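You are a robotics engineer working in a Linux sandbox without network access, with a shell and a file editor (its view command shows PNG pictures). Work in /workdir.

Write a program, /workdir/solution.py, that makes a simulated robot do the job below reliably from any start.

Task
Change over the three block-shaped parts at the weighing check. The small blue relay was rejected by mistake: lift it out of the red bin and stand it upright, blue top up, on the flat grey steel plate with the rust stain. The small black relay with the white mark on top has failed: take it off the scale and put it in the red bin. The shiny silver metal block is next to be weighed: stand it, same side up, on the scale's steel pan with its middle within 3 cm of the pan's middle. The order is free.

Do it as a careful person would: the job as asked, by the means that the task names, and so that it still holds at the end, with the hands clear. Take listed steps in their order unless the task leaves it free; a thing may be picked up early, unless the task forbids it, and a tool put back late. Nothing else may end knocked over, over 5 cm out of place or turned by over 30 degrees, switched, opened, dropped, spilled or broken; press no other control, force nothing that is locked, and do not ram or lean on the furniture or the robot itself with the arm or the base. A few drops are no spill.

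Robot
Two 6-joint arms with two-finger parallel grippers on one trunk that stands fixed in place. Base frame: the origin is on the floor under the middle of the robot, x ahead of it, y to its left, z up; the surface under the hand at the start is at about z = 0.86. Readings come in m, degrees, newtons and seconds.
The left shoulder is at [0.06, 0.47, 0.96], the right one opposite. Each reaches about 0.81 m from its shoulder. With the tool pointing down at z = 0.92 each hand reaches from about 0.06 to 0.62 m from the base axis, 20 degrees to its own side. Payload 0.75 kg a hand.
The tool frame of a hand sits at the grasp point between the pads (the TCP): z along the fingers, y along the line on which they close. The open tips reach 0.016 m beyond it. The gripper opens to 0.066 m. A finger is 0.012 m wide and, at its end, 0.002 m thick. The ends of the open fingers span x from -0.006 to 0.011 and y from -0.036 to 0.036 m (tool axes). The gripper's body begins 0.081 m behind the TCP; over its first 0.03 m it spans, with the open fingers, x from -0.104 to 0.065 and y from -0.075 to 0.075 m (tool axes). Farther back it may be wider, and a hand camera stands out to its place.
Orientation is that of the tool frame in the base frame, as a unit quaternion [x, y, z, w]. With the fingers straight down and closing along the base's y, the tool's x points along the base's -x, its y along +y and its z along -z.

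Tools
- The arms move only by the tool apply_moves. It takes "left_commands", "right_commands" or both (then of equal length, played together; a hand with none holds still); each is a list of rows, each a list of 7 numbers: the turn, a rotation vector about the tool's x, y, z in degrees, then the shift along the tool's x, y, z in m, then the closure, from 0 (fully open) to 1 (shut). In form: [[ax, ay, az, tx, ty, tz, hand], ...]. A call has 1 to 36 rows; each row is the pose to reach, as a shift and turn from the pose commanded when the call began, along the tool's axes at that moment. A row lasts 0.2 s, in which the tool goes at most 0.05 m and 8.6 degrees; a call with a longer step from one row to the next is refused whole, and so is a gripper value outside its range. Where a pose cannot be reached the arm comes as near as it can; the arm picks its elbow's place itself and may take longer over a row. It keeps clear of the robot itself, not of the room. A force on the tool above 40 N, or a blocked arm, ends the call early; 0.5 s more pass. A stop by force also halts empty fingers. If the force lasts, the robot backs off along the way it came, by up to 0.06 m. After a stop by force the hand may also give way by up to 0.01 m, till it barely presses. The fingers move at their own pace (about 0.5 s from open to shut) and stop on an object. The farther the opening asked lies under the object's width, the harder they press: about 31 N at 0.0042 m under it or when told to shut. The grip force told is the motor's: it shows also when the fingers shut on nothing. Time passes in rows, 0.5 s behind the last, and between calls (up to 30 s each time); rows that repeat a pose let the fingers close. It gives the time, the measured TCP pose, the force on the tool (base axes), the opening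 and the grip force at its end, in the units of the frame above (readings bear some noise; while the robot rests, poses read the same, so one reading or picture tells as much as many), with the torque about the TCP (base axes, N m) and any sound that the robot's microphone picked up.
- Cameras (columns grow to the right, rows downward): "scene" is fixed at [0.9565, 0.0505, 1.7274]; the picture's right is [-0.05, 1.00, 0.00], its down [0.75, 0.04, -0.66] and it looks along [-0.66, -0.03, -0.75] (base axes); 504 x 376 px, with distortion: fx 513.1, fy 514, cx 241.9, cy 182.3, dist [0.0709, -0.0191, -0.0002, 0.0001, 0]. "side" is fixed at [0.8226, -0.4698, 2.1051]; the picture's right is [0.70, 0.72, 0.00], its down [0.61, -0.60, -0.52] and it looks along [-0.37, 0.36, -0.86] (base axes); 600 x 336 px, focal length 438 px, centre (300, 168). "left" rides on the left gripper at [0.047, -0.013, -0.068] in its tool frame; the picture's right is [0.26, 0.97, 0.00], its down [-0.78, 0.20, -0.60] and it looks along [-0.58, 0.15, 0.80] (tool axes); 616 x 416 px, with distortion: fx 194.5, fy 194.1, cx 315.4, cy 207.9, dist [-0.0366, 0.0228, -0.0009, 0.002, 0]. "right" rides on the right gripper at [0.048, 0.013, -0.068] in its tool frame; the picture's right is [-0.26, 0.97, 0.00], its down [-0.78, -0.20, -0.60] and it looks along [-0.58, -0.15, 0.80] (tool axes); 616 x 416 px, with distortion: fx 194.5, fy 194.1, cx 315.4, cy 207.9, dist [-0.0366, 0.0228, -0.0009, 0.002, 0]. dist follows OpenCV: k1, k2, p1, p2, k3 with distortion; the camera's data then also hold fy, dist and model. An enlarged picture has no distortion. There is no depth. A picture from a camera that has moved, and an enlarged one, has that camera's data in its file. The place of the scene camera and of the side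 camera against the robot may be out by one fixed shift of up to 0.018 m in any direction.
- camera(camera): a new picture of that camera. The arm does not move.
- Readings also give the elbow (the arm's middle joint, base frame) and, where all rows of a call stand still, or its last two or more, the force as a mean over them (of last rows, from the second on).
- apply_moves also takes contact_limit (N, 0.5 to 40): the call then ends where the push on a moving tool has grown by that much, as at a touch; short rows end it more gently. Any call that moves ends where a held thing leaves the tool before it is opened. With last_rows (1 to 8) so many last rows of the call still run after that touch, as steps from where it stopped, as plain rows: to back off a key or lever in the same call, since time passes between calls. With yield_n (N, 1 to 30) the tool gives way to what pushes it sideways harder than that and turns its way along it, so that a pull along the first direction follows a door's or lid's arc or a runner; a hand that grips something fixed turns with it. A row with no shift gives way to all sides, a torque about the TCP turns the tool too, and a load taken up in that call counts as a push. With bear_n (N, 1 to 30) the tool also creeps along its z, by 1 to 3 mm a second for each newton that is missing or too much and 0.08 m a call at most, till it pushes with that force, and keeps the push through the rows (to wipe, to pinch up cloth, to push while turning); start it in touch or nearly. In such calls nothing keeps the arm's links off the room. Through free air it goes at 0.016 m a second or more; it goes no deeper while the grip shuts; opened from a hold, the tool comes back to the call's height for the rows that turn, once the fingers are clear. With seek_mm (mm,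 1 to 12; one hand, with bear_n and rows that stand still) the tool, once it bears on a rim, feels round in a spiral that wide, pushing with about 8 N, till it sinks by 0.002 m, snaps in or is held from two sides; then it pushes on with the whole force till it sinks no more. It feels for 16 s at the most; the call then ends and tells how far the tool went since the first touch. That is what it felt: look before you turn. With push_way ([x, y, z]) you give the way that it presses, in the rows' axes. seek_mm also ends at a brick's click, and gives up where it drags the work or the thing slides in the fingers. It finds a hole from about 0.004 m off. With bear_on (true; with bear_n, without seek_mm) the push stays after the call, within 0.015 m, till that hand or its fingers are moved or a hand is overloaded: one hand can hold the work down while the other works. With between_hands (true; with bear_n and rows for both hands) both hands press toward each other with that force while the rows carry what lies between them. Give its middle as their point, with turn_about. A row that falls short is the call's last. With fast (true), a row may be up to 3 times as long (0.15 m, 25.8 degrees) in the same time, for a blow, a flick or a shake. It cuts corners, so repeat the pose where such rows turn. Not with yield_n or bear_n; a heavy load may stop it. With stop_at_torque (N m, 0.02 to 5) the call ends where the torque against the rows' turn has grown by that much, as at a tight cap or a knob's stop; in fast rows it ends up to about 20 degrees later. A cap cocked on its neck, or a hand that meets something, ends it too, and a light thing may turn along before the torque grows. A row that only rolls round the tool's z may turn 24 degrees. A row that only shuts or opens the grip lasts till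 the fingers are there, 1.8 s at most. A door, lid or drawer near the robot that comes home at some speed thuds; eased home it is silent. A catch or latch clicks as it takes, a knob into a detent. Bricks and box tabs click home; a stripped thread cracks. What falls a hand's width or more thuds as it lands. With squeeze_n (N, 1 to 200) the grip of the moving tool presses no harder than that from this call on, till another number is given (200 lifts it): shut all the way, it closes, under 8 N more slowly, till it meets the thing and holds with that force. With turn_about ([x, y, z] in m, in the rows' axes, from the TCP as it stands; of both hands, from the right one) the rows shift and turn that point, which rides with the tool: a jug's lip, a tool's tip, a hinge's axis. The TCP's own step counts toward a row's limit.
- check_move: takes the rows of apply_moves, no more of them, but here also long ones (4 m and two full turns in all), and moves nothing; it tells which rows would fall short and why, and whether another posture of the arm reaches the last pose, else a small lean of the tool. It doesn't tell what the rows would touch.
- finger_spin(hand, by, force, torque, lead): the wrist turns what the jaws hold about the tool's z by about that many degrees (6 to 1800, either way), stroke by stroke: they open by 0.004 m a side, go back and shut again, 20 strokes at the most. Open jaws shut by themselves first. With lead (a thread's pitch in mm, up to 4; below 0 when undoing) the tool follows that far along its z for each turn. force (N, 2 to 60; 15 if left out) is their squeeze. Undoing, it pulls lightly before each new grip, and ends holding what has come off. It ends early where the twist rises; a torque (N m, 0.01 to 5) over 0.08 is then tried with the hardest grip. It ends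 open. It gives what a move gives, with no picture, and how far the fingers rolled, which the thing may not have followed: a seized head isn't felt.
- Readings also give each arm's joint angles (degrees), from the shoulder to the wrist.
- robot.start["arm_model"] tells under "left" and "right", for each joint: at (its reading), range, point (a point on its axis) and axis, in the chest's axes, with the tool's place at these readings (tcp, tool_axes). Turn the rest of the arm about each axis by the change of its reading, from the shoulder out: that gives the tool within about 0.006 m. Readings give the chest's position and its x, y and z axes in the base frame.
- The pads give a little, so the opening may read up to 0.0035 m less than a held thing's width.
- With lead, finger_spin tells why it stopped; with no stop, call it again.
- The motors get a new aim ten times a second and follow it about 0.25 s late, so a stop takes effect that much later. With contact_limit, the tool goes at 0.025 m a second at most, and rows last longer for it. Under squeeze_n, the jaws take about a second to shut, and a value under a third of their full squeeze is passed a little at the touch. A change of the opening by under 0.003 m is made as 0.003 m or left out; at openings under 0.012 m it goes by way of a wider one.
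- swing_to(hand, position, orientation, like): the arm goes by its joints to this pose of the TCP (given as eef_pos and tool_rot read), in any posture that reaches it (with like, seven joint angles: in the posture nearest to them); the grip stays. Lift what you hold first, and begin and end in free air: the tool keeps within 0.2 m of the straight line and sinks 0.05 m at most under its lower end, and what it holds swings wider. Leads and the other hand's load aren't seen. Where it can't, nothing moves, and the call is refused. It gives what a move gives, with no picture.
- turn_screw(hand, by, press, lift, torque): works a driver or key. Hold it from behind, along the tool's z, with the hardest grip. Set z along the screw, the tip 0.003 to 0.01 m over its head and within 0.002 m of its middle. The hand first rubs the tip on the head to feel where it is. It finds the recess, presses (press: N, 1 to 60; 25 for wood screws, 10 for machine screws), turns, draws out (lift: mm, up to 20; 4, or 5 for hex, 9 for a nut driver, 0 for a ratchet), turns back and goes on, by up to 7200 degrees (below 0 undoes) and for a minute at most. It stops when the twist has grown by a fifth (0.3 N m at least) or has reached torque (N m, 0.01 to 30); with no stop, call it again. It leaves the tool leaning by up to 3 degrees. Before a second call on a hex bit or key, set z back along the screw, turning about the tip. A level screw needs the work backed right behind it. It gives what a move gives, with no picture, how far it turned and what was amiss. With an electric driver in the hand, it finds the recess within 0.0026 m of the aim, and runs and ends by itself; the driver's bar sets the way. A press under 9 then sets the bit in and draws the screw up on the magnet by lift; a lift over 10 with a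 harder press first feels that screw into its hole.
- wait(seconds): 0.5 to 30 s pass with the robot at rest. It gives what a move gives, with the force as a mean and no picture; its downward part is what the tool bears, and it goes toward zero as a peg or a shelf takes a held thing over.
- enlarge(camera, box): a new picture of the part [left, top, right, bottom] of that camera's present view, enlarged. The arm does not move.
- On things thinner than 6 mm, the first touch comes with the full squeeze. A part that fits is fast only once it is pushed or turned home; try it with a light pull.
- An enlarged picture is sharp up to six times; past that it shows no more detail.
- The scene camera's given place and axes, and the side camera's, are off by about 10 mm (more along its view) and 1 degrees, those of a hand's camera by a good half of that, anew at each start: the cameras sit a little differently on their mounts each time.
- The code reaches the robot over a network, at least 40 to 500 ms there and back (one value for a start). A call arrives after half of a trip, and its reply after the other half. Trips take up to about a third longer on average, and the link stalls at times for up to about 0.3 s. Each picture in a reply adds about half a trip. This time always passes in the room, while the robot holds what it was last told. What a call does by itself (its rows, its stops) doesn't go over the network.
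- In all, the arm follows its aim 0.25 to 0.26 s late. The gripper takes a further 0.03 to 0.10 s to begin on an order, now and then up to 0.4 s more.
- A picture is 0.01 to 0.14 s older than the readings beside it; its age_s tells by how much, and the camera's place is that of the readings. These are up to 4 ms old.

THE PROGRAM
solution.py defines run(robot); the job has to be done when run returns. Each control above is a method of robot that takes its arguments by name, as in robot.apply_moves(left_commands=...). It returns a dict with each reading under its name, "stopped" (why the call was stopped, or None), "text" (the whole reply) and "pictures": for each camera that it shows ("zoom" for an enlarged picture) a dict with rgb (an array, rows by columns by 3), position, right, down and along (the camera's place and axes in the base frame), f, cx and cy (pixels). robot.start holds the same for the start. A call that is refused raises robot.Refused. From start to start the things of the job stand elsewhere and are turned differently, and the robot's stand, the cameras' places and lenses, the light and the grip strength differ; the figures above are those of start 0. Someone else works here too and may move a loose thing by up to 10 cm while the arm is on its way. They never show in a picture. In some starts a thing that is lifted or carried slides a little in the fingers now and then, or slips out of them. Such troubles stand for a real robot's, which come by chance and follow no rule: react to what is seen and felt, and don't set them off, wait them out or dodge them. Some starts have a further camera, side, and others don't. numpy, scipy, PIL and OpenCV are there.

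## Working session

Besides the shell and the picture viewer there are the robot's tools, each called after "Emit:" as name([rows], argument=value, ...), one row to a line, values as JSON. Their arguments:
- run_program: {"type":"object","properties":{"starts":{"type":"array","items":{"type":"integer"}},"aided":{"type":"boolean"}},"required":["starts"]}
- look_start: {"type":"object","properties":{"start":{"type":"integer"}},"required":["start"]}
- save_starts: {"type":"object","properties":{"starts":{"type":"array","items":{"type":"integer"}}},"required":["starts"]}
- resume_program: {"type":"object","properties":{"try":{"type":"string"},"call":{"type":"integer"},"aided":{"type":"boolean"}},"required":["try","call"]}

Start 0 reads:
time_s: 0.0
left_eef_pos: [0.3028, 0.1847, 1.1717]
left_tool_rot: [0.0, 1.0, 0.003, -0.003]
left_wrist_force: [0.8, -0.2, 0.3]
left_wrist_torque: [0.06, 0.01, 0.03]
left_width: 0.066
left_grasp_force: 0.1
left_joint angles: [49.6, 8.5, 0.0, 57.1, 0.0, 114.9, 49.5]
left_elbow: [0.1269, 0.3911, 1.2479]
right_eef_pos: [0.2751, -0.0928, 1.1709]
right_tool_rot: [0.0, 1.0, -0.004, -0.003]
right_wrist_force: [0.1, -0.5, 0.0]
right_wrist_torque: [-0.06, 0.0, 0.01]
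right_width: 0.066
right_grasp_force: 0.0
right_joint angles: [60.3, 27.3, 0.0, 27.9, 0.0, 125.5, 60.2]
right_elbow: [0.1537, -0.305, 1.1991]
chest position: [-0.0003, 0.0001, 0.9599]
chest axes: [[1.0, -0.0002, 0.0], [0.0002, 1.0, 0.0], [0.0, 0.0, 1.0]]
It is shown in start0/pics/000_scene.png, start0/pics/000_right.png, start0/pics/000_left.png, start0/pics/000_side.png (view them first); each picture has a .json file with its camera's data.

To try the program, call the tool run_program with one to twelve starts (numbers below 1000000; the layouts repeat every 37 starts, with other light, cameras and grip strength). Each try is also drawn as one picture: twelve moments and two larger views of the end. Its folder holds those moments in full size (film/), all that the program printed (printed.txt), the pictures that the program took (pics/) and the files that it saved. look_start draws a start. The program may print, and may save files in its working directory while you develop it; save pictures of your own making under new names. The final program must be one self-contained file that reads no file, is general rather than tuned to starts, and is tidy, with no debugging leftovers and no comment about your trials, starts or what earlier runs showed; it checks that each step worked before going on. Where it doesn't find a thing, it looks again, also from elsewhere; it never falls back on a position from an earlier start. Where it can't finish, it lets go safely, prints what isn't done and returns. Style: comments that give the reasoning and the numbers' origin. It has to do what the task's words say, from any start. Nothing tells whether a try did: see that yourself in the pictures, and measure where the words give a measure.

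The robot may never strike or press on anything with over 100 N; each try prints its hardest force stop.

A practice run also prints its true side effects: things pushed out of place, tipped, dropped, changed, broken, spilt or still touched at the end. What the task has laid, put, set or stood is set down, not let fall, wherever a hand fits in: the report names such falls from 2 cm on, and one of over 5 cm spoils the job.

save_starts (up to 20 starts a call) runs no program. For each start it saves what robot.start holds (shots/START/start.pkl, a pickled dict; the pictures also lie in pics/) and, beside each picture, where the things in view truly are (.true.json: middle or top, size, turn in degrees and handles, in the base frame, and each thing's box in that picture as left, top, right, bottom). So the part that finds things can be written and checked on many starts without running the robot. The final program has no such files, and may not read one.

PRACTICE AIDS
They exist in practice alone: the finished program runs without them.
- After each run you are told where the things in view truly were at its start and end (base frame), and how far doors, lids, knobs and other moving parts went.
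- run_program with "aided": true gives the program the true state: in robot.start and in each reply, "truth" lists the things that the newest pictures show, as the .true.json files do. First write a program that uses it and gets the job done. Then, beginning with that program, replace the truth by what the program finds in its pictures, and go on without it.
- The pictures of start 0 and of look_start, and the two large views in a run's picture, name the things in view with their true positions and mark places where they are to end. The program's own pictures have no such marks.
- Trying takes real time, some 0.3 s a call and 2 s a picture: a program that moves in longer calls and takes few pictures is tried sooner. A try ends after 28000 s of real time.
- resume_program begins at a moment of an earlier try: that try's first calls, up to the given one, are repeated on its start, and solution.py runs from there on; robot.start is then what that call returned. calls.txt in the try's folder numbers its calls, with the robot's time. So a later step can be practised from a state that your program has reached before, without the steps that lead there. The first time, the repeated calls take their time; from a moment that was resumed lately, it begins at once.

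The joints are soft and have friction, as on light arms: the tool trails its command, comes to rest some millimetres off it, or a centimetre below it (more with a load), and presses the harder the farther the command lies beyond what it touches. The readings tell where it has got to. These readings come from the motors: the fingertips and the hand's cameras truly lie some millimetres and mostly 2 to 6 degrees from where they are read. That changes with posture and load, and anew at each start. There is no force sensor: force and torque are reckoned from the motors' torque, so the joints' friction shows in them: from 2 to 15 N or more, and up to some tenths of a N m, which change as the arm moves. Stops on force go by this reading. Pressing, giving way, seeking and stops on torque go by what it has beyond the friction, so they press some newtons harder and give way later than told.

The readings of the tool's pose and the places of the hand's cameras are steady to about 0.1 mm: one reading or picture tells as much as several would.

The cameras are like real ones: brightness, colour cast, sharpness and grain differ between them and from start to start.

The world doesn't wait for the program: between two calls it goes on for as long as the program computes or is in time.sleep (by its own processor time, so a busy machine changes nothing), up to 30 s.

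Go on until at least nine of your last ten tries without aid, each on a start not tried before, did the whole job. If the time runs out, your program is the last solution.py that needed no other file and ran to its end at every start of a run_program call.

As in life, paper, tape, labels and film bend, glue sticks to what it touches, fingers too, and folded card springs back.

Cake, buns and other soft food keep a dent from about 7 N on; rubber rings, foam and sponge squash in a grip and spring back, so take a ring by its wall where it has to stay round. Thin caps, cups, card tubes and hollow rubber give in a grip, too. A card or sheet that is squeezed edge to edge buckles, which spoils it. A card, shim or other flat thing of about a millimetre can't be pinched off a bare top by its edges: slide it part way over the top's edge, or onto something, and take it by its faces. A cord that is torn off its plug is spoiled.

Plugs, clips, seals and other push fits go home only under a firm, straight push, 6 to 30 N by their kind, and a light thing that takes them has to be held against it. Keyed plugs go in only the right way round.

```bash
cd /workdir; ls -laR . | head -60; cat start0/pics/*.json; nproc; free -g; python3 -c "import cv2, scipy, numpy, sys; print(cv2.__version__, scipy.__version__, numpy.__version__, sys.version)"
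```

```text
.:
total 16
drwxr-xr-x  4 agent agent 4096 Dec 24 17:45 .
drwxr-xr-x 22 root  root  4096 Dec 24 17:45 ..
drwxr-xr-x  2 agent agent 4096 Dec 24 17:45 pics
drwxr-xr-x  3 agent agent 4096 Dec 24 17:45 start0

./pics:
total 8
drwxr-xr-x 2 agent agent 4096 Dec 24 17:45 .
drwxr-xr-x 4 agent agent 4096 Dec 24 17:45 ..

./start0:
total 12
drwxr-xr-x 3 agent agent 4096 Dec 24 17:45 .
drwxr-xr-x 4 agent agent 4096 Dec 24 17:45 ..
drwxr-xr-x 2 agent agent 4096 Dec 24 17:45 pics

./start0/pics:
total 1228
drwxr-xr-x 2 agent agent   4096 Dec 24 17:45 .
drwxr-xr-x 3 agent agent   4096 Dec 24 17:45 ..
-rw-r--r-- 1 agent agent    272 Jan  1  1970 000_left.json
-rw-r--r-- 1 agent agent 349285 Jan  1  1970 000_left.png
-rw-r--r-- 1 agent agent    279 Jan  1  1970 000_right.json
-rw-r--r-- 1 agent agent 311893 Jan  1  1970 000_right.png
-rw-r--r-- 1 agent agent    276 Jan  1  1970 000_scene.json
-rw-r--r-- 1 agent agent 242125 Jan  1  1970 000_scene.png
-rw-r--r-- 1 agent agent    198 Jan  1  1970 000_side.json
-rw-r--r-- 1 agent agent 317563 Jan  1  1970 000_side.png
{"position": [0.2557, 0.1718, 1.239], "right": [-0.2541, 0.9672, 0.0078], "down": [0.7795, 0.2, 0.5935], "along": [0.5724, 0.1568, -0.8048], "f": 194.5, "cx": 315.4, "cy": 207.9, "fy": 194.1, "dist": [-0.0366, 0.0228, -0.0009, 0.002, 0], "model": "radial", "age_s": 0.052}{"position": [0.2282, -0.0795, 1.2395], "right": [0.2567, 0.9664, -0.0113], "down": [0.7787, -0.1999, 0.5948], "along": [0.5726, -0.1615, -0.8038], "f": 194.5, "cx": 315.4, "cy": 207.9, "fy": 194.1, "dist": [-0.0366, 0.0228, -0.0009, 0.002, 0], "model": "radial", "age_s": 0.037}{"position": [0.9565, 0.0505, 1.7274], "right": [-0.0472, 0.9989, 0.0], "down": [0.7534, 0.0356, -0.6566], "along": [-0.6559, -0.031, -0.7542], "f": 513.1, "cx": 241.9, "cy":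 182.3, "fy": 514.0, "dist": [0.0709, -0.0191, -0.0002, 0.0001, 0], "model": "radial", "age_s": 0.086}{"position": [0.8226, -0.4698, 2.1051], "right": [0.6967, 0.7174, 0.0], "down": [0.6135, -0.5958, -0.5184], "along": [-0.3719, 0.3611, -0.8552], "f": 438.4, "cx": 300.0, "cy": 168.0, "age_s": 0.085}2
               total        used        free      shared  buff/cache   available
Mem:               3           0           3           0           0           3
Swap:              0           0           0
4.12.0 1.16.1 2.3.5 3.13.15 (main, Aug  5 2026, 12:25:43) [GCC 15.3.0]
```

View /workdir/start0/pics/000_scene.png

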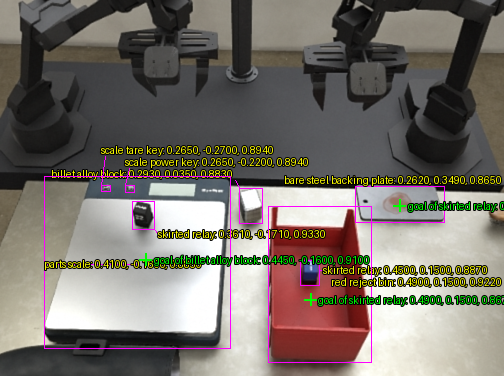

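View /workdir/start0/pics/000_right.png

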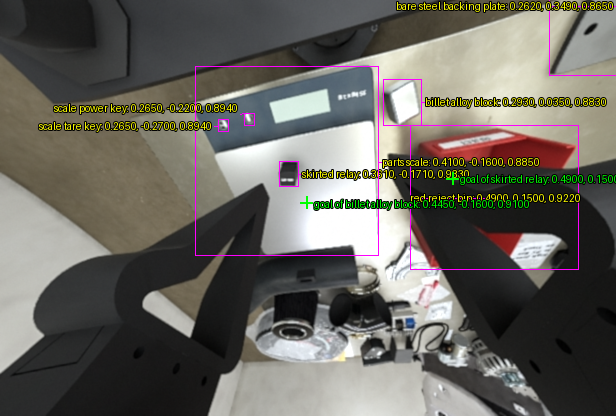

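View /workdir/start0/pics/000_left.png

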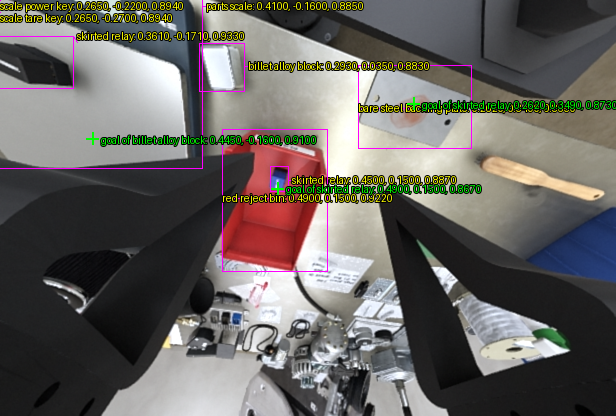

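View /workdir/start0/pics/000_side.png

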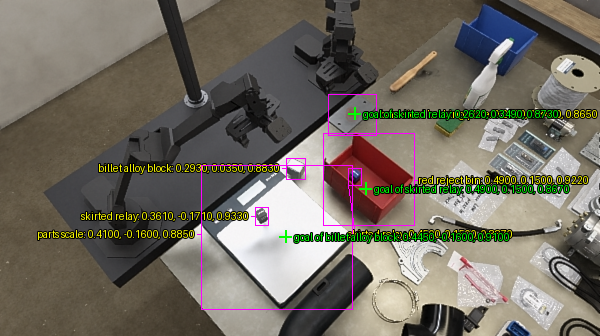

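Emit:
save_starts(starts=[0,1,2,3,4,5,6,7,8,9,10,11,12,13,14,15,16,17,18,19])

```text
shots/0: start.pkl, pics/000_scene.true.json, pics/000_right.true.json, pics/000_left.true.json, pics/000_side.true.json
shots/1: start.pkl, pics/000_scene.true.json, pics/000_right.true.json, pics/000_left.true.json, pics/000_side.true.json
shots/2: start.pkl, pics/000_scene.true.json, pics/000_right.true.json, pics/000_left.true.json, pics/000_side.true.json
shots/3: start.pkl, pics/000_scene.true.json, pics/000_right.true.json, pics/000_left.true.json, pics/000_side.true.json
shots/4: start.pkl, pics/000_scene.true.json, pics/000_right.true.json, pics/000_left.true.json, pics/000_side.true.json
shots/5: start.pkl, pics/000_scene.true.json, pics/000_right.true.json, pics/000_left.true.json, pics/000_side.true.json
shots/6: start.pkl, pics/000_scene.true.json, pics/000_right.true.json, pics/000_left.true.json, pics/000_side.true.json
shots/7: start.pkl, pics/000_scene.true.json, pics/000_right.true.json, pics/000_left.true.json, pics/000_side.true.json
shots/8: start.pkl, pics/000_scene.true.json, pics/000_right.true.json, pics/000_left.true.json, pics/000_side.true.json
shots/9: start.pkl, pics/000_scene.true.json, pics/000_right.true.json, pics/000_left.true.json, pics/000_side.true.json
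shots/10: start.pkl, pics/000_scene.true.json, pics/000_right.true.json, pics/000_left.true.json, pics/000_side.true.json
shots/11: start.pkl, pics/000_scene.true.json, pics/000_right.true.json, pics/000_left.true.json, pics/000_side.true.json
shots/12: start.pkl, pics/000_scene.true.json, pics/000_right.true.json, pics/000_left.true.json, pics/000_side.true.json
shots/13: start.pkl, pics/000_scene.true.json, pics/000_right.true.json, pics/000_left.true.json, pics/000_side.true.json
shots/14: start.pkl, pics/000_scene.true.json, pics/000_right.true.json, pics/000_left.true.json, pics/000_side.true.json
shots/15: start.pkl, pics/000_scene.true.json, pics/000_right.true.json, pics/000_left.true.json, pics/000_side.true.json
shots/16: start.pkl, pics/000_scene.true.json, pics/000_right.true.json, pics/000_left.true.json, pics/000_side.true.json
shots/17: start.pkl, pics/000_scene.true.json, pics/000_right.true.json, pics/000_left.true.json, pics/000_side.true.json
shots/18: start.pkl, pics/000_scene.true.json, pics/000_right.true.json, pics/000_left.true.json, pics/000_side.true.json
shots/19: start.pkl, pics/000_scene.true.json, pics/000_right.true.json, pics/000_left.true.json, pics/000_side.true.json
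```

```bash
cd /workdir; ls -R shots/0 shots/1; cat shots/0/pics/000_scene.true.json; echo; python3 -c "
import pickle
d=pickle.load(open('shots/0/start.pkl','rb'))
for k,v in d.items():
    if k=='pictures':
        for c,p in v.items(): print(c,{a:(b.shape if hasattr(b,'shape') else b) for a,b in p.items()})
    else: print(k,v)
"
```

```text
shots/0:
pics
start.pkl

shots/0/pics:
000_left.json
000_left.png
000_left.true.json
000_right.json
000_right.png
000_right.true.json
000_scene.json
000_scene.png
000_scene.true.json
000_side.json
000_side.png
000_side.true.json

shots/1:
pics
start.pkl

shots/1/pics:
000_left.json
000_left.png
000_left.true.json
000_right.json
000_right.png
000_right.true.json
000_scene.json
000_scene.png
000_scene.true.json
000_side.json
000_side.png
000_side.true.json
{"time_s": 0.0, "things": [{"name": "skirted relay", "centre": [0.45, 0.15, 0.887], "size": [0.028, 0.028, 0.046], "yaw": -90.0, "tilt": 0, "foot_top_z": [0.864, 0.91], "box": [300, 260, 319, 285]}, {"name": "bare steel backing plate", "centre": [0.262, 0.349, 0.865], "size": [0.17, 0.09, 0.01], "yaw": -89.0, "tilt": 0, "foot_top_z": [0.86, 0.87], "box": [355, 186, 444, 222]}, {"name": "skirted relay", "centre": [0.361, -0.171, 0.933], "size": [0.028, 0.028, 0.046], "yaw": -13.0, "tilt": 0, "foot_top_z": [0.91, 0.956], "box": [132, 201, 154, 229]}, {"name": "red reject bin", "centre": [0.49, 0.15, 0.922], "size": [0.15, 0.235, 0.125], "yaw": -90.0, "tilt": 0, "foot_top_z": [0.86, 0.985], "handles": [[0.376, 0.15, 0.925]], "box": [268, 206, 371, 362]}, {"name": "billet alloy block", "centre": [0.293, 0.035, 0.883], "size": [0.043, 0.054, 0.046], "yaw": -72.0, "tilt": 0, "foot_top_z": [0.86, 0.906], "box": [239, 188, 262, 223]}, {"name": "parts scale pan", "top": [0.445, -0.16, 0.91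], "size": [0.27, 0.28], "yaw": 180.0}, {"name": "scale power key", "centre": [0.265, -0.22, 0.894], "handles": [[0.265, -0.22, 0.895]], "moves": "slides", "axis": [0.0, 0.0, -1.0], "now": -0.0, "shut_open": [0.0, 0.002], "box": [125, 185, 134, 192]}, {"name": "parts scale", "centre": [0.41, -0.16, 0.885], "size": [0.36, 0.3, 0.05], "yaw": 180.0, "tilt": 0, "foot_top_z": [0.86, 0.91], "box": [44, 176, 230, 348]}, {"name": "scale tare key", "centre": [0.265, -0.27, 0.894], "handles": [[0.265, -0.27, 0.895]], "moves": "slides", "axis": [0.0, 0.0, -1.0], "now": -0.0, "shut_open": [0.0, 0.002], "box": [101, 185, 110, 191]}]}
stopped None
text time_s: 0.0
left_eef_pos: [0.3028, 0.1847, 1.1717]
left_tool_rot: [0.0, 1.0, 0.003, -0.003]
left_wrist_force: [0.8, -0.2, 0.3]
left_wrist_torque: [0.06, 0.01, 0.03]
left_width: 0.066
left_grasp_force: 0.1
left_joint angles: [49.6, 8.5, 0.0, 57.1, 0.0, 114.9, 49.5]
left_elbow: [0.1269, 0.3911, 1.2479]
right_eef_pos: [0.2751, -0.0928, 1.1709]
right_tool_rot: [0.0, 1.0, -0.004, -0.003]
right_wrist_force: [0.1, -0.5, 0.0]
right_wrist_torque: [-0.06, 0.0, 0.01]
right_width: 0.066
right_grasp_force: 0.0
right_joint angles: [60.3, 27.3, 0.0, 27.9, 0.0, 125.5, 60.2]
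right_elbow: [0.1537, -0.305, 1.1991]
chest position: [-0.0003, 0.0001, 0.9599]
chest axes: [[1.0, -0.0002, 0.0], [0.0002, 1.0, 0.0], [0.0, 0.0, 1.0]]
time_s 0.0
left_eef_pos [0.3028, 0.1847, 1.1717]
left_tool_rot [0.0, 1.0, 0.003, -0.003]
left_wrist_force [0.8, -0.2, 0.3]
left_wrist_torque [0.06, 0.01, 0.03]
left_width 0.066
left_grasp_force 0.1
left_joint angles [49.6, 8.5, 0.0, 57.1, 0.0, 114.9, 49.5]
left_elbow [0.1269, 0.3911, 1.2479]
right_eef_pos [0.2751, -0.0928, 1.1709]
right_tool_rot [0.0, 1.0, -0.004, -0.003]
right_wrist_force [0.1, -0.5, 0.0]
right_wrist_torque [-0.06, 0.0, 0.01]
right_width 0.066
right_grasp_force 0.0
right_joint angles [60.3, 27.3, 0.0, 27.9, 0.0, 125.5, 60.2]
right_elbow [0.1537, -0.305, 1.1991]
chest position [-0.0003, 0.0001, 0.9599]
chest axes [[1.0, -0.0002, 0.0], [0.0002, 1.0, 0.0], [0.0, 0.0, 1.0]]
scene {'position': (3,), 'right': (3,), 'down': (3,), 'along': (3,), 'f': 513.1, 'cx': 241.9, 'cy': 182.3, 'fy': 514.0, 'dist': (5,), 'model': 'radial', 'age_s': 0.086, 'rgb': (376, 504, 3)}
right {'position': (3,), 'right': (3,), 'down': (3,), 'along': (3,), 'f': 194.5, 'cx': 315.4, 'cy': 207.9, 'fy': 194.1, 'dist': (5,), 'model': 'radial', 'age_s': 0.037, 'rgb': (416, 616, 3)}
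left {'position': (3,), 'right': (3,), 'down': (3,), 'along': (3,), 'f': 194.5, 'cx': 315.4, 'cy': 207.9, 'fy': 194.1, 'dist': (5,), 'model': 'radial', 'age_s': 0.052, 'rgb': (416, 616, 3)}
side {'position': (3,), 'right': (3,), 'down': (3,), 'along': (3,), 'f': 438.4, 'cx': 300.0, 'cy': 168.0, 'age_s': 0.085, 'rgb': (336, 600, 3)}
arm_model {'left': {'at': [49.61, 8.55, 0.0, 57.08, 0.0, 114.94, 49.55], 'range': [[-175.0, 175.0], [-104.0, 70.0], [0.0, 0.0], [2.0, 178.0], [-175.0, 175.0], [-105.0, 126.0], [-175.0, 175.0]], 'point': [[0.06, 0.47, -0.048], [0.06, 0.47, 0.0], [0.06, 0.47, 0.0], [0.127, 0.3912, 0.2878], [0.2451, 0.2524, 0.3704], [0.3041, 0.183, 0.4116], [0.3034, 0.1838, 0.3069]], 'axis': [[0.0, 0.0, -1.0], [0.7617, 0.6479, 0.0], [0.0, 0.0, 0.0], [0.7617, 0.6479, 0.0], [-0.5902, 0.6938, -0.4127], [0.7617, 0.6479, -0.0001], [0.0065, -0.0075, 1.0]], 'slides': [False, False, False, False, False, False, False], 'tcp': [0.3029, 0.1845, 0.2119], 'tool_axes': [[-1.0, 0.0004, 0.0057], [0.0004, 1.0, 0.0075], [-0.0057, 0.0075, -1.0]]}, 'right': {'at': [60.3, 27.27, 0.0, 27.86, 0.01, 125.5, 60.24], 'range': [[-175.0, 175.0], [-104.0, 70.0], [0.0, 0.0], [2.0, 178.0], [-175.0, 175.0], [-105.0, 126.0], [-175.0, 175.0]], 'point': [[0.06, -0.47, -0.0481], [0.06, -0.47, 0.0], [0.06, -0.47, 0.0], [0.1543, -0.3046, 0.2394], [0.2356, -0.1621, 0.3537], [0.2763, -0.0908, 0.4109], [0.2757, -0.0918, 0.3061]], 'axis': [[0.0, 0.0, 1.0], [-0.8687, 0.4954, 0.0], [0.0, 0.0, 0.0], [-0.8687, 0.4954, 0.0], [0.4065, 0.7127, 0.5717], [-0.8687, 0.4953, 0.0002], [-0.0056, -0.0095, -0.9999]], 'slides': [False, False, False, False, False, False, False], 'tcp': [0.2752, -0.0927, 0.2111], 'tool_axes': [[-1.0, -0.0004, 0.0048], [-0.0005, 1.0, -0.0095], [-0.0048, -0.0095, -0.9999]]}}
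```

```bash
cd /workdir; mkdir -p v; cat > mont.py <<'E'
import pickle,sys,cv2,numpy as np,json
def mont(ids,cam,out,cols=4,s=1):
    ims=[]
    for i in ids:
        d=pickle.load(open(f'shots/{i}/start.pkl','rb'))
        if cam not in d['pictures']: continue
        im=d['pictures'][cam]['rgb'][:,:,::-1].copy()
        im=cv2.resize(im,None,fx=s,fy=s,interpolation=cv2.INTER_CUBIC)
        cv2.putText(im,str(i),(5,20),0,0.7,(0,255,255),2)
        ims.append(im)
    H=max(i.shape[0] for i in ims);W=max(i.shape[1] for i in ims)
    ims=[cv2.copyMakeBorder(i,0,H-i.shape[0],0,W-i.shape[1],0) for i in ims]
    while len(ims)%cols: ims.append(ims[0]*0)
    cv2.imwrite(out,np.vstack([np.hstack(ims[k:k+cols]) for k in range(0,len(ims),cols)]))
if __name__=='__main__':
    mont(range(0,12),'scene','v/a.png',4)
    mont(range(12,20),'scene','v/b.png',4)
E
python3 mont.py; python3 -c "
import pickle,json
for i in range(20):
    d=pickle.load(open(f'shots/{i}/start.pkl','rb'))
    print(i,list(d['pictures']),d['left_eef_pos'],d['right_eef_pos'],d['chest position'],d['pictures']['scene']['position'],d['pictures']['scene']['f'],d['pictures']['scene']['rgb'].shape,d['pictures']['left']['f'],d['pictures']['left']['rgb'].shape)
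    T={}
    for c in d['pictures']:
        for t in json.load(open(f'shots/{i}/pics/000_{c}.true.json'))['things']:
            T[(t['name'],tuple(t.get('centre',t.get('top'))))]=t
    for k,t in sorted(T.items()):
        if 'key' in k[0]: continue
        print('    ',k[0][:14],k[1],t.get('size'),t.get('yaw'),t.get('tilt'))
"
```

```text
0 ['scene', 'right', 'left', 'side'] [0.3028, 0.1847, 1.1717] [0.2751, -0.0928, 1.1709] [-0.0003, 0.0001, 0.9599] [0.9565 0.0505 1.7274] 513.1 (376, 504, 3) 194.5 (416, 616, 3)
     bare steel bac (0.262, 0.349, 0.865) [0.17, 0.09, 0.01] -89.0 0
     billet alloy b (0.293, 0.035, 0.883) [0.043, 0.054, 0.046] -72.0 0
     parts scale (0.41, -0.16, 0.885) [0.36, 0.3, 0.05] 180.0 0
     parts scale pa (0.445, -0.16, 0.91) [0.27, 0.28] 180.0 None
     red reject bin (0.49, 0.15, 0.922) [0.15, 0.235, 0.125] -90.0 0
     skirted relay (0.361, -0.171, 0.933) [0.028, 0.028, 0.046] -13.0 0
     skirted relay (0.45, 0.15, 0.887) [0.028, 0.028, 0.046] -90.0 0
1 ['scene', 'right', 'left', 'side'] [0.2529, 0.1426, 1.1715] [0.2719, -0.1018, 1.1709] [0.0001, -0.0, 0.9599] [0.9565 0.0336 1.7362] 513.1 (376, 504, 3) 194.5 (416, 616, 3)
     bare steel bac (0.352, 0.286, 0.865) [0.17, 0.09, 0.01] -110.0 0
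     billet alloy b (0.288, 0.059, 0.883) [0.043, 0.054, 0.046] -53.0 0
     parts scale (0.41, -0.21, 0.885) [0.36, 0.3, 0.05] -180.0 0
     parts scale pa (0.445, -0.21, 0.91) [0.27, 0.28] -180.0 None
     red reject bin (0.49, 0.1, 0.922) [0.15, 0.235, 0.125] -90.0 0
     skirted relay (0.406, -0.226, 0.933) [0.028, 0.028, 0.046] 2.0 0
     skirted relay (0.45, 0.1, 0.887) [0.028, 0.028, 0.046] -90.0 0
2 ['scene', 'right', 'left', 'side'] [0.2545, 0.14, 1.1721] [0.3003, -0.4701, 1.1582] [-0.0001, 0.0002, 0.9601] [0.7568 0.5422 1.6078] 507.2 (376, 504, 3) 194.5 (416, 616, 3)
     bare steel bac (0.305, 0.296, 0.865) [0.17, 0.09, 0.01] -172.0 0
     billet alloy b (0.291, 0.073, 0.883) [0.043, 0.054, 0.046] -92.0 0
     parts scale (0.41, -0.16, 0.885) [0.36, 0.3, 0.05] -180.0 0
     parts scale pa (0.445, -0.16, 0.91) [0.27, 0.28] -180.0 None
     red reject bin (0.49, 0.15, 0.922) [0.15, 0.235, 0.125] -90.0 0
     skirted relay (0.37, -0.115, 0.933) [0.028, 0.028, 0.046] -20.0 0
     skirted relay (0.45, 0.15, 0.887) [0.028, 0.028, 0.046] -90.0 0
3 ['scene', 'right', 'left', 'side'] [0.3004, 0.4698, 1.1672] [0.2553, -0.1378, 1.1721] [0.0, 0.0, 0.96] [1.0203 0.29   1.6923] 407.0 (376, 504, 3) 194.5 (416, 616, 3)
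     bare steel bac (0.302, 0.173, 0.865) [0.17, 0.09, 0.01] 86.0 0
     billet alloy b (0.33, -0.029, 0.883) [0.043, 0.054, 0.046] -164.0 0
     degreaser spra (0.535, 0.62, 0.995) [0.111, 0.058, 0.27] -90.0 0
     degreaser spra (0.535, 0.657, 1.085) None None None
     parts scale (0.41, -0.26, 0.885) [0.36, 0.3, 0.05] -180.0 0
     parts scale pa (0.445, -0.26, 0.91) [0.27, 0.28] -180.0 None
     red reject bin (0.49, 0.05, 0.922) [0.15, 0.235, 0.125] -90.0 0
     skirted relay (0.373, -0.246, 0.933) [0.028, 0.028, 0.046] -49.0 0
     skirted relay (0.45, 0.05, 0.887) [0.028, 0.028, 0.046] -90.0 0
     sponge (0.535, 0.46, 0.876) None None None
     wire brush (0.3, 0.55, 0.88) [0.266, 0.03, 0.04] -90.0 0
4 ['scene', 'right', 'left', 'side'] [0.2845, 0.2114, 1.1718] [0.3006, -0.4701, 1.1588] [0.0001, -0.0001, 0.96] [ 0.9949 -0.3981  1.6171] 443.5 (376, 504, 3) 194.5 (416, 616, 3)
     bare steel bac (0.295, 0.352, 0.865) [0.17, 0.09, 0.01] 89.0 0
     billet alloy b (0.239, 0.18, 0.883) [0.043, 0.054, 0.046] 167.0 0
     parts scale pa (0.445, -0.11, 0.91) [0.27, 0.28] -180.0 None
     red reject bin (0.49, 0.2, 0.922) [0.15, 0.235, 0.125] -90.0 0
     skirted relay (0.387, -0.067, 0.933) [0.028, 0.028, 0.046] -105.0 0
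     skirted relay (0.45, 0.2, 0.887) [0.028, 0.028, 0.046] -90.0 0
5 ['scene', 'right', 'left', 'side'] [0.2703, 0.229, 1.1727] [0.3004, -0.4698, 1.1581] [0.0, 0.0001, 0.9601] [ 0.9172 -0.1278  1.7945] 448.7 (376, 504, 3) 194.5 (416, 616, 3)
     bare steel bac (0.286, 0.332, 0.865) [0.17, 0.09, 0.01] 79.0 0
     billet alloy b (0.286, 0.152, 0.883) [0.043, 0.054, 0.046] -118.0 0
     parts scale pa (0.445, -0.11, 0.91) [0.27, 0.28] -180.0 None
     red reject bin (0.49, 0.2, 0.922) [0.15, 0.235, 0.125] -90.0 0
     skirted relay (0.349, -0.219, 0.933) [0.028, 0.028, 0.046] 136.0 0
     skirted relay (0.45, 0.2, 0.887) [0.028, 0.028, 0.046] -90.0 0
6 ['scene', 'right', 'left', 'side'] [0.2967, 0.1947, 1.1716] [0.2752, -0.0928, 1.1712] [-0.0001, 0.0001, 0.9599] [1.2315 0.1376 1.94  ] 513.1 (376, 504, 3) 194.5 (416, 616, 3)
     bare steel bac (0.302, 0.34, 0.865) [0.17, 0.09, 0.01] -28.0 0
     billet alloy b (0.248, 0.089, 0.883) [0.043, 0.054, 0.046] 65.0 0
     parts scale (0.41, -0.16, 0.885) [0.36, 0.3, 0.05] 180.0 0
     parts scale pa (0.445, -0.16, 0.91) [0.27, 0.28] 180.0 None
     red reject bin (0.49, 0.15, 0.922) [0.15, 0.235, 0.125] -90.0 0
     skirted relay (0.34, -0.21, 0.933) [0.028, 0.028, 0.046] -171.0 0
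     skirted relay (0.45, 0.15, 0.887) [0.028, 0.028, 0.046] -90.0 0
7 ['scene', 'right', 'left', 'side'] [0.2849, 0.2109, 1.1719] [0.3008, -0.4702, 1.158] [0.0, 0.0001, 0.9599] [-0.0175 -0.5345  1.7769] 405.9 (376, 504, 3) 194.5 (416, 616, 3)
     bare steel bac (0.284, 0.314, 0.865) [0.17, 0.09, 0.01] 6.0 0
     billet alloy b (0.31, 0.112, 0.883) [0.043, 0.054, 0.046] -18.0 0
     parts scale (0.41, -0.16, 0.885) [0.36, 0.3, 0.05] -180.0 0
     parts scale pa (0.445, -0.16, 0.91) [0.27, 0.28] -180.0 None
     red reject bin (0.49, 0.15, 0.922) [0.15, 0.235, 0.125] -90.0 0
     skirted relay (0.326, -0.169, 0.933) [0.028, 0.028, 0.046] -133.0 0
     skirted relay (0.45, 0.15, 0.887) [0.028, 0.028, 0.046] -90.0 0
8 ['scene', 'right', 'left', 'side'] [0.254, 0.1414, 1.1717] [0.3005, -0.4702, 1.1585] [0.0, 0.0002, 0.9599] [0.8759 0.383  1.6774] 513.1 (376, 504, 3) 194.5 (416, 616, 3)
     bare steel bac (0.327, 0.303, 0.865) [0.17, 0.09, 0.01] 15.0 0
     billet alloy b (0.246, 0.103, 0.883) [0.043, 0.054, 0.046] 45.0 0
     parts scale (0.41, -0.16, 0.885) [0.36, 0.3, 0.05] -180.0 0
     parts scale pa (0.445, -0.16, 0.91) [0.27, 0.28] -180.0 None
     red reject bin (0.49, 0.15, 0.922) [0.15, 0.235, 0.125] -90.0 0
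     skirted relay (0.38, -0.22, 0.933) [0.028, 0.028, 0.046] -49.0 0
     skirted relay (0.45, 0.15, 0.887) [0.028, 0.028, 0.046] -90.0 0
9 ['scene', 'right', 'left', 'side'] [0.2767, 0.2218, 1.1721] [0.3002, -0.4697, 1.1581] [-0.0001, 0.0001, 0.9601] [0.5931 0.6104 1.6498] 513.1 (376, 504, 3) 194.5 (416, 616, 3)
     bare steel bac (0.299, 0.314, 0.865) [0.17, 0.09, 0.01] 5.0 0
     billet alloy b (0.32, 0.124, 0.883) [0.043, 0.054, 0.046] -169.0 0
     parts scale (0.41, -0.16, 0.885) [0.36, 0.3, 0.05] -180.0 0
     parts scale pa (0.445, -0.16, 0.91) [0.27, 0.28] -180.0 None
     red reject bin (0.49, 0.15, 0.922) [0.15, 0.235, 0.125] -90.0 0
     skirted relay (0.402, -0.069, 0.933) [0.028, 0.028, 0.046] -73.0 0
     skirted relay (0.45, 0.15, 0.887) [0.028, 0.028, 0.046] -90.0 0
10 ['scene', 'right', 'left', 'side'] [0.3006, 0.1873, 1.1723] [0.301, -0.4702, 1.1582] [-0.0, 0.0001, 0.96] [0.8795 0.2683 1.7147] 513.1 (376, 504, 3) 194.5 (416, 616, 3)
     bare steel bac (0.325, 0.29, 0.865) [0.17, 0.09, 0.01] 2.0 0
     billet alloy b (0.264, 0.113, 0.883) [0.043, 0.054, 0.046] -75.0 0
     parts scale (0.41, -0.16, 0.885) [0.36, 0.3, 0.05] -180.0 0
     parts scale pa (0.445, -0.16, 0.91) [0.27, 0.28] -180.0 None
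     red reject bin (0.49, 0.15, 0.922) [0.15, 0.235, 0.125] -90.0 0
     skirted relay (0.409, -0.169, 0.933) [0.028, 0.028, 0.046] -37.0 0
     skirted relay (0.45, 0.15, 0.887) [0.028, 0.028, 0.046] -90.0 0
11 ['scene', 'right', 'left', 'side'] [0.2824, 0.2142, 1.1728] [0.2759, -0.0916, 1.1702] [-0.0003, -0.0002, 0.9601] [ 0.8485 -0.3867  1.6666] 389.7 (376, 504, 3) 194.5 (416, 616, 3)
     bare steel bac (0.334, 0.344, 0.865) [0.17, 0.09, 0.01] 137.0 0
     billet alloy b (0.322, 0.162, 0.883) [0.043, 0.054, 0.046] -136.0 0
     parts scale (0.41, -0.16, 0.885) [0.36, 0.3, 0.05] 180.0 0
     parts scale pa (0.445, -0.16, 0.91) [0.27, 0.28] 180.0 None
     red reject bin (0.49, 0.15, 0.922) [0.15, 0.235, 0.125] -90.0 0
     skirted relay (0.376, -0.222, 0.933) [0.028, 0.028, 0.046] -129.0 0
     skirted relay (0.45, 0.15, 0.887) [0.028, 0.028, 0.046] -90.0 0
12 ['scene', 'right', 'left', 'side'] [0.3017, 0.2899, 1.1728] [0.3005, -0.4704, 1.1584] [-0.0001, 0.0001, 0.9601] [0.8569 0.6472 1.6335] 493.0 (376, 504, 3) 194.5 (416, 616, 3)
     bare steel bac (0.343, 0.414, 0.865) [0.17, 0.09, 0.01] -24.0 0
     billet alloy b (0.377, 0.274, 0.883) [0.043, 0.054, 0.046] 164.0 0
     parts scale pa (0.495, -0.11, 0.91) [0.27, 0.28] -180.0 None
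     red reject bin (0.54, 0.2, 0.922) [0.15, 0.235, 0.125] -90.0 0
     skirted relay (0.368, -0.035, 0.933) [0.028, 0.028, 0.046] -81.0 0
     skirted relay (0.5, 0.2, 0.887) [0.028, 0.028, 0.046] -90.0 0
13 ['scene', 'right', 'left', 'side'] [0.2824, 0.2143, 1.1719] [0.3001, -0.4702, 1.1584] [0.0, -0.0001, 0.9598] [0.7838 0.2547 1.8101] 506.4 (376, 504, 3) 194.5 (416, 616, 3)
     bare steel bac (0.276, 0.285, 0.865) [0.17, 0.09, 0.01] 75.0 0
     billet alloy b (0.275, 0.07, 0.883) [0.043, 0.054, 0.046] -41.0 0
     parts scale (0.41, -0.16, 0.885) [0.36, 0.3, 0.05] -180.0 0
     parts scale pa (0.445, -0.16, 0.91) [0.27, 0.28] -180.0 None
     red reject bin (0.49, 0.15, 0.922) [0.15, 0.235, 0.125] -90.0 0
     skirted relay (0.412, -0.117, 0.933) [0.028, 0.028, 0.046] 110.0 0
     skirted relay (0.45, 0.15, 0.887) [0.028, 0.028, 0.046] -90.0 0
14 ['scene', 'right', 'left', 'side'] [0.2976, 0.1921, 1.1717] [0.3005, -0.47, 1.1583] [-0.0, 0.0001, 0.96] [ 0.7811 -0.3715  1.8225] 421.6 (376, 504, 3) 194.5 (416, 616, 3)
     bare steel bac (0.297, 0.349, 0.865) [0.17, 0.09, 0.01] 96.0 0
     billet alloy b (0.312, 0.132, 0.883) [0.043, 0.054, 0.046] 70.0 0
     parts scale (0.41, -0.11, 0.885) [0.36, 0.3, 0.05] -180.0 0
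     parts scale pa (0.445, -0.11, 0.91) [0.27, 0.28] -180.0 None
     red reject bin (0.49, 0.2, 0.922) [0.15, 0.235, 0.125] -90.0 0
     skirted relay (0.331, -0.189, 0.933) [0.028, 0.028, 0.046] -72.0 0
     skirted relay (0.45, 0.2, 0.887) [0.028, 0.028, 0.046] -90.0 0
15 ['scene', 'right', 'left', 'side'] [0.2738, 0.2249, 1.1722] [0.3005, -0.4705, 1.1584] [-0.0, 0.0002, 0.9601] [0.8946 0.3315 1.7409] 486.2 (376, 504, 3) 194.5 (416, 616, 3)
     bare steel bac (0.323, 0.308, 0.865) [0.17, 0.09, 0.01] 82.0 0
     billet alloy b (0.3, 0.12, 0.883) [0.043, 0.054, 0.046] -94.0 0
     parts scale pa (0.495, -0.11, 0.91) [0.27, 0.28] -180.0 None
     red reject bin (0.54, 0.2, 0.922) [0.15, 0.235, 0.125] -90.0 0
     skirted relay (0.42, -0.214, 0.933) [0.028, 0.028, 0.046] 129.0 0
     skirted relay (0.5, 0.2, 0.887) [0.028, 0.028, 0.046] -90.0 0
16 ['scene', 'right', 'left', 'side'] [0.3037, 0.1837, 1.172] [0.3006, -0.4701, 1.1579] [-0.0001, -0.0001, 0.96] [ 0.8812 -0.2974  1.7739] 451.3 (376, 504, 3) 194.5 (416, 616, 3)
     bare steel bac (0.302, 0.329, 0.865) [0.17, 0.09, 0.01] -172.0 0
     billet alloy b (0.31, 0.106, 0.883) [0.043, 0.054, 0.046] 66.0 0
     parts scale (0.41, -0.16, 0.885) [0.36, 0.3, 0.05] -180.0 0
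     parts scale pa (0.445, -0.16, 0.91) [0.27, 0.28] -180.0 None
     red reject bin (0.49, 0.15, 0.922) [0.15, 0.235, 0.125] -90.0 0
     skirted relay (0.326, -0.092, 0.933) [0.028, 0.028, 0.046] 136.0 0
     skirted relay (0.45, 0.15, 0.887) [0.028, 0.028, 0.046] -90.0 0
17 ['scene', 'right', 'left', 'side'] [0.2818, 0.215, 1.1719] [0.3007, -0.47, 1.1587] [-0.0, -0.0001, 0.96] [0.9001 0.4395 1.7066] 513.1 (376, 504, 3) 194.5 (416, 616, 3)
     bare steel bac (0.328, 0.38, 0.865) [0.17, 0.09, 0.01] -91.0 0
     billet alloy b (0.331, 0.088, 0.883) [0.043, 0.054, 0.046] 9.0 0
     parts scale pa (0.445, -0.11, 0.91) [0.27, 0.28] -180.0 None
     red reject bin (0.49, 0.2, 0.922) [0.15, 0.235, 0.125] -90.0 0
     skirted relay (0.432, -0.081, 0.933) [0.028, 0.028, 0.046] -13.0 0
     skirted relay (0.45, 0.2, 0.887) [0.028, 0.028, 0.046] -90.0 0
18 ['scene', 'right', 'left', 'side'] [0.2931, 0.2, 1.1715] [0.3005, -0.47, 1.1585] [-0.0001, -0.0002, 0.9601] [0.8605 0.5878 1.6238] 511.0 (376, 504, 3) 194.5 (416, 616, 3)
     bare steel bac (0.281, 0.388, 0.865) [0.17, 0.09, 0.01] 108.0 0
     billet alloy b (0.264, 0.132, 0.883) [0.043, 0.054, 0.046] 46.0 0
     parts scale (0.41, -0.11, 0.885) [0.36, 0.3, 0.05] -180.0 0
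     parts scale pa (0.445, -0.11, 0.91) [0.27, 0.28] -180.0 None
     red reject bin (0.49, 0.2, 0.922) [0.15, 0.235, 0.125] -90.0 0
     skirted relay (0.335, -0.154, 0.933) [0.028, 0.028, 0.046] -39.0 0
     skirted relay (0.45, 0.2, 0.887) [0.028, 0.028, 0.046] -90.0 0
19 ['scene', 'right', 'left', 'side'] [0.2645, 0.1181, 1.1713] [0.3006, -0.4701, 1.1579] [0.0001, -0.0001, 0.9599] [ 0.9319 -0.1169  1.7986] 449.7 (376, 504, 3) 194.5 (416, 616, 3)
     bare steel bac (0.363, 0.316, 0.865) [0.17, 0.09, 0.01] -151.0 0
     billet alloy b (0.372, -0.013, 0.883) [0.043, 0.054, 0.046] 91.0 0
     parts scale (0.41, -0.21, 0.885) [0.36, 0.3, 0.05] -180.0 0
     parts scale pa (0.445, -0.21, 0.91) [0.27, 0.28] -180.0 None
     red reject bin (0.49, 0.1, 0.922) [0.15, 0.235, 0.125] -90.0 0
     skirted relay (0.391, -0.155, 0.933) [0.028, 0.028, 0.046] 17.0 0
     skirted relay (0.45, 0.1, 0.887) [0.028, 0.028, 0.046] -90.0 0
```

View /workdir/v/a.png

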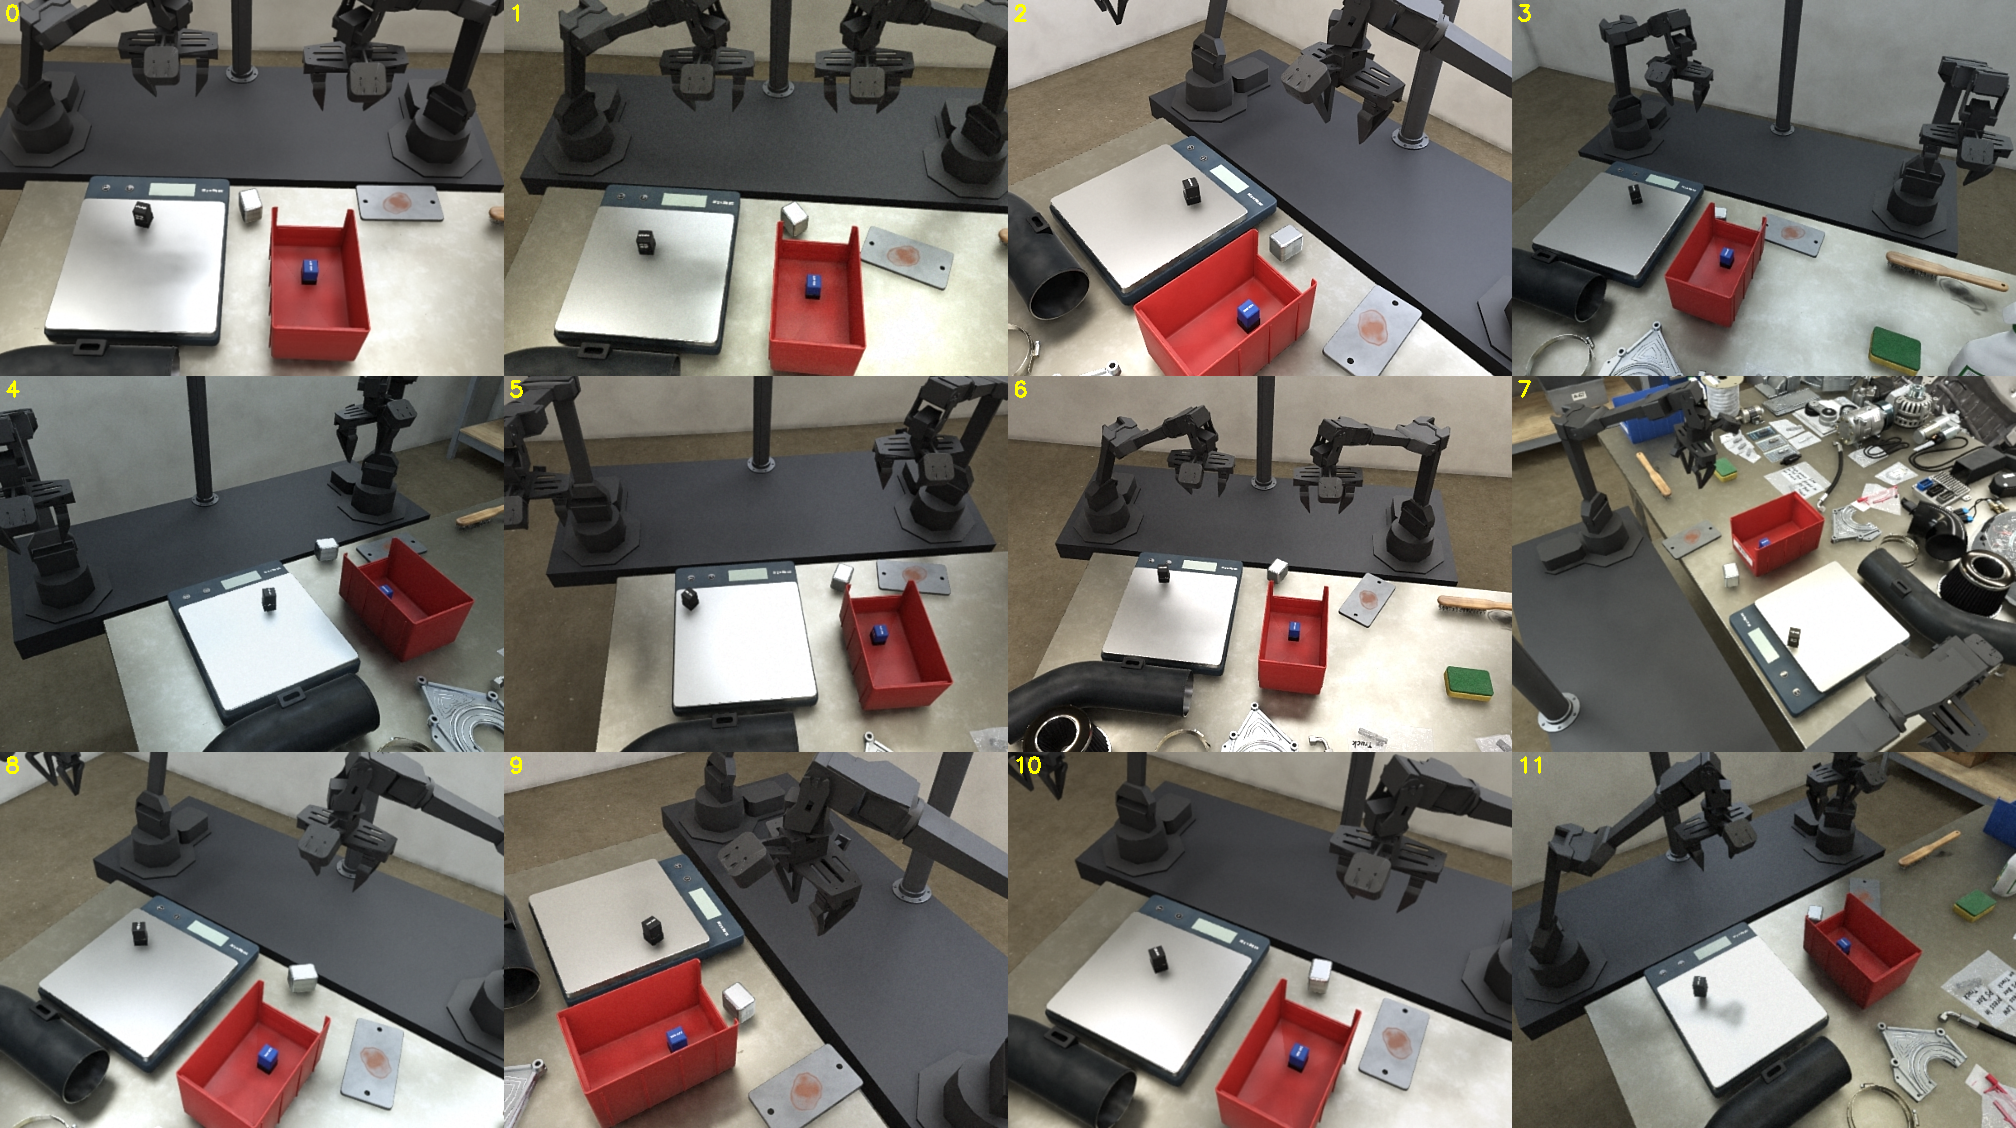

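View /workdir/v/b.png

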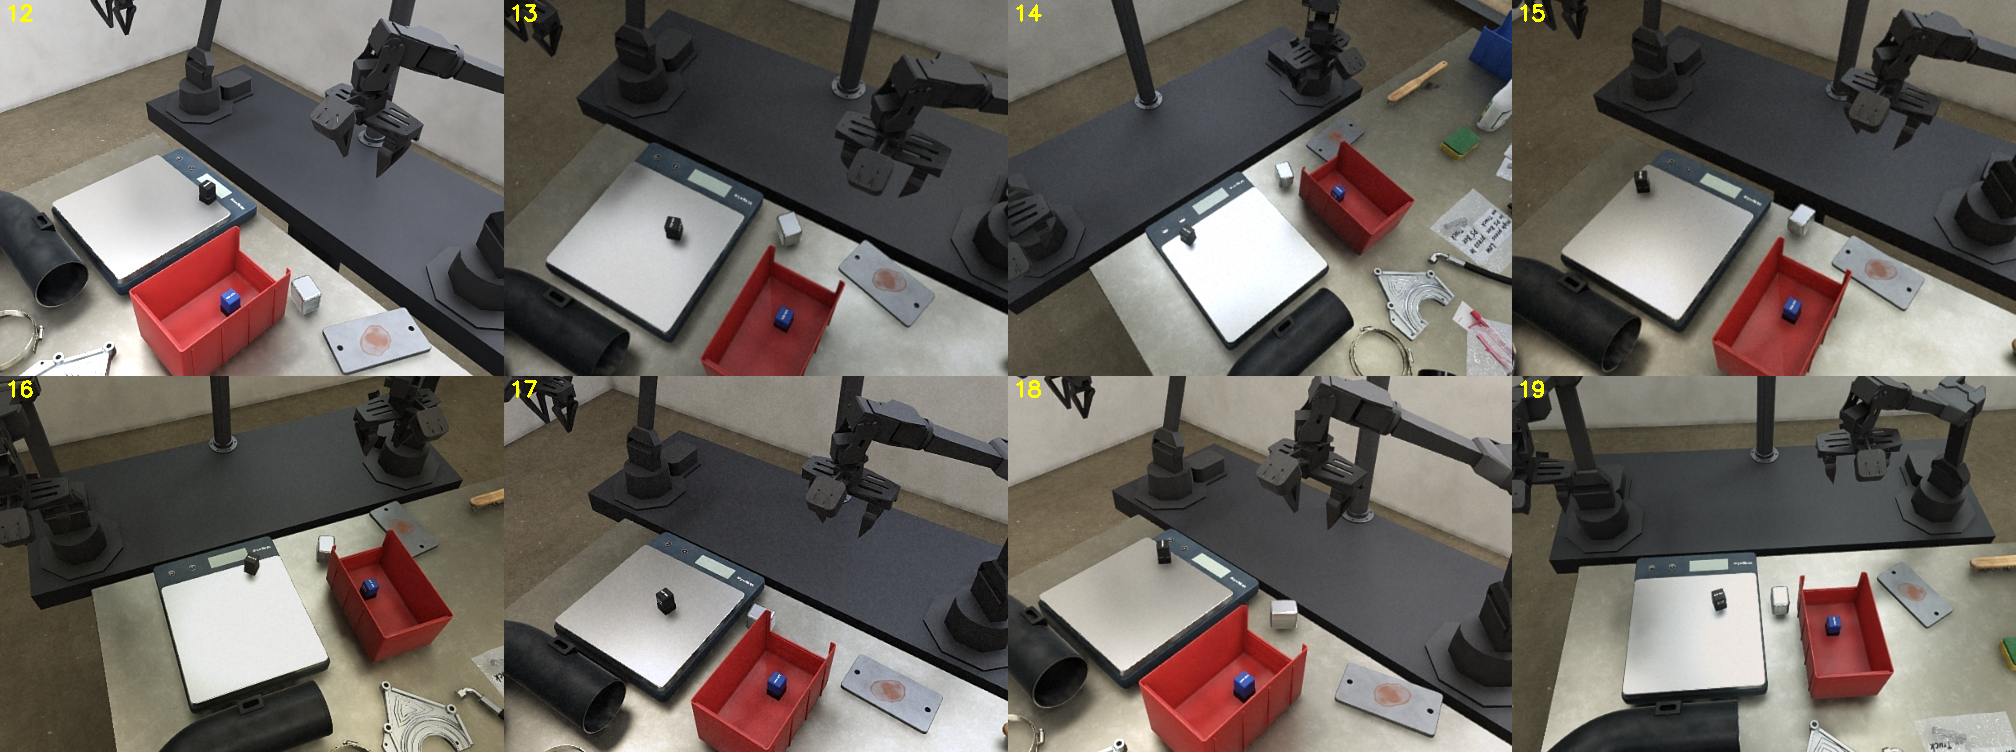

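```bash
cd /workdir; python3 -c "
from mont import *
mont([1,2,4,5,9,11,12,17,19],'left','v/a.png',3)
d=pickle.load(open('shots/2/start.pkl','rb'))
im=d['pictures']['scene']['rgb'][130:376,120:440,::-1]
cv2.imwrite('v/b.png',cv2.resize(im,None,fx=4,fy=4,interpolation=cv2.INTER_CUBIC))
"
```

```text
(no output)
```

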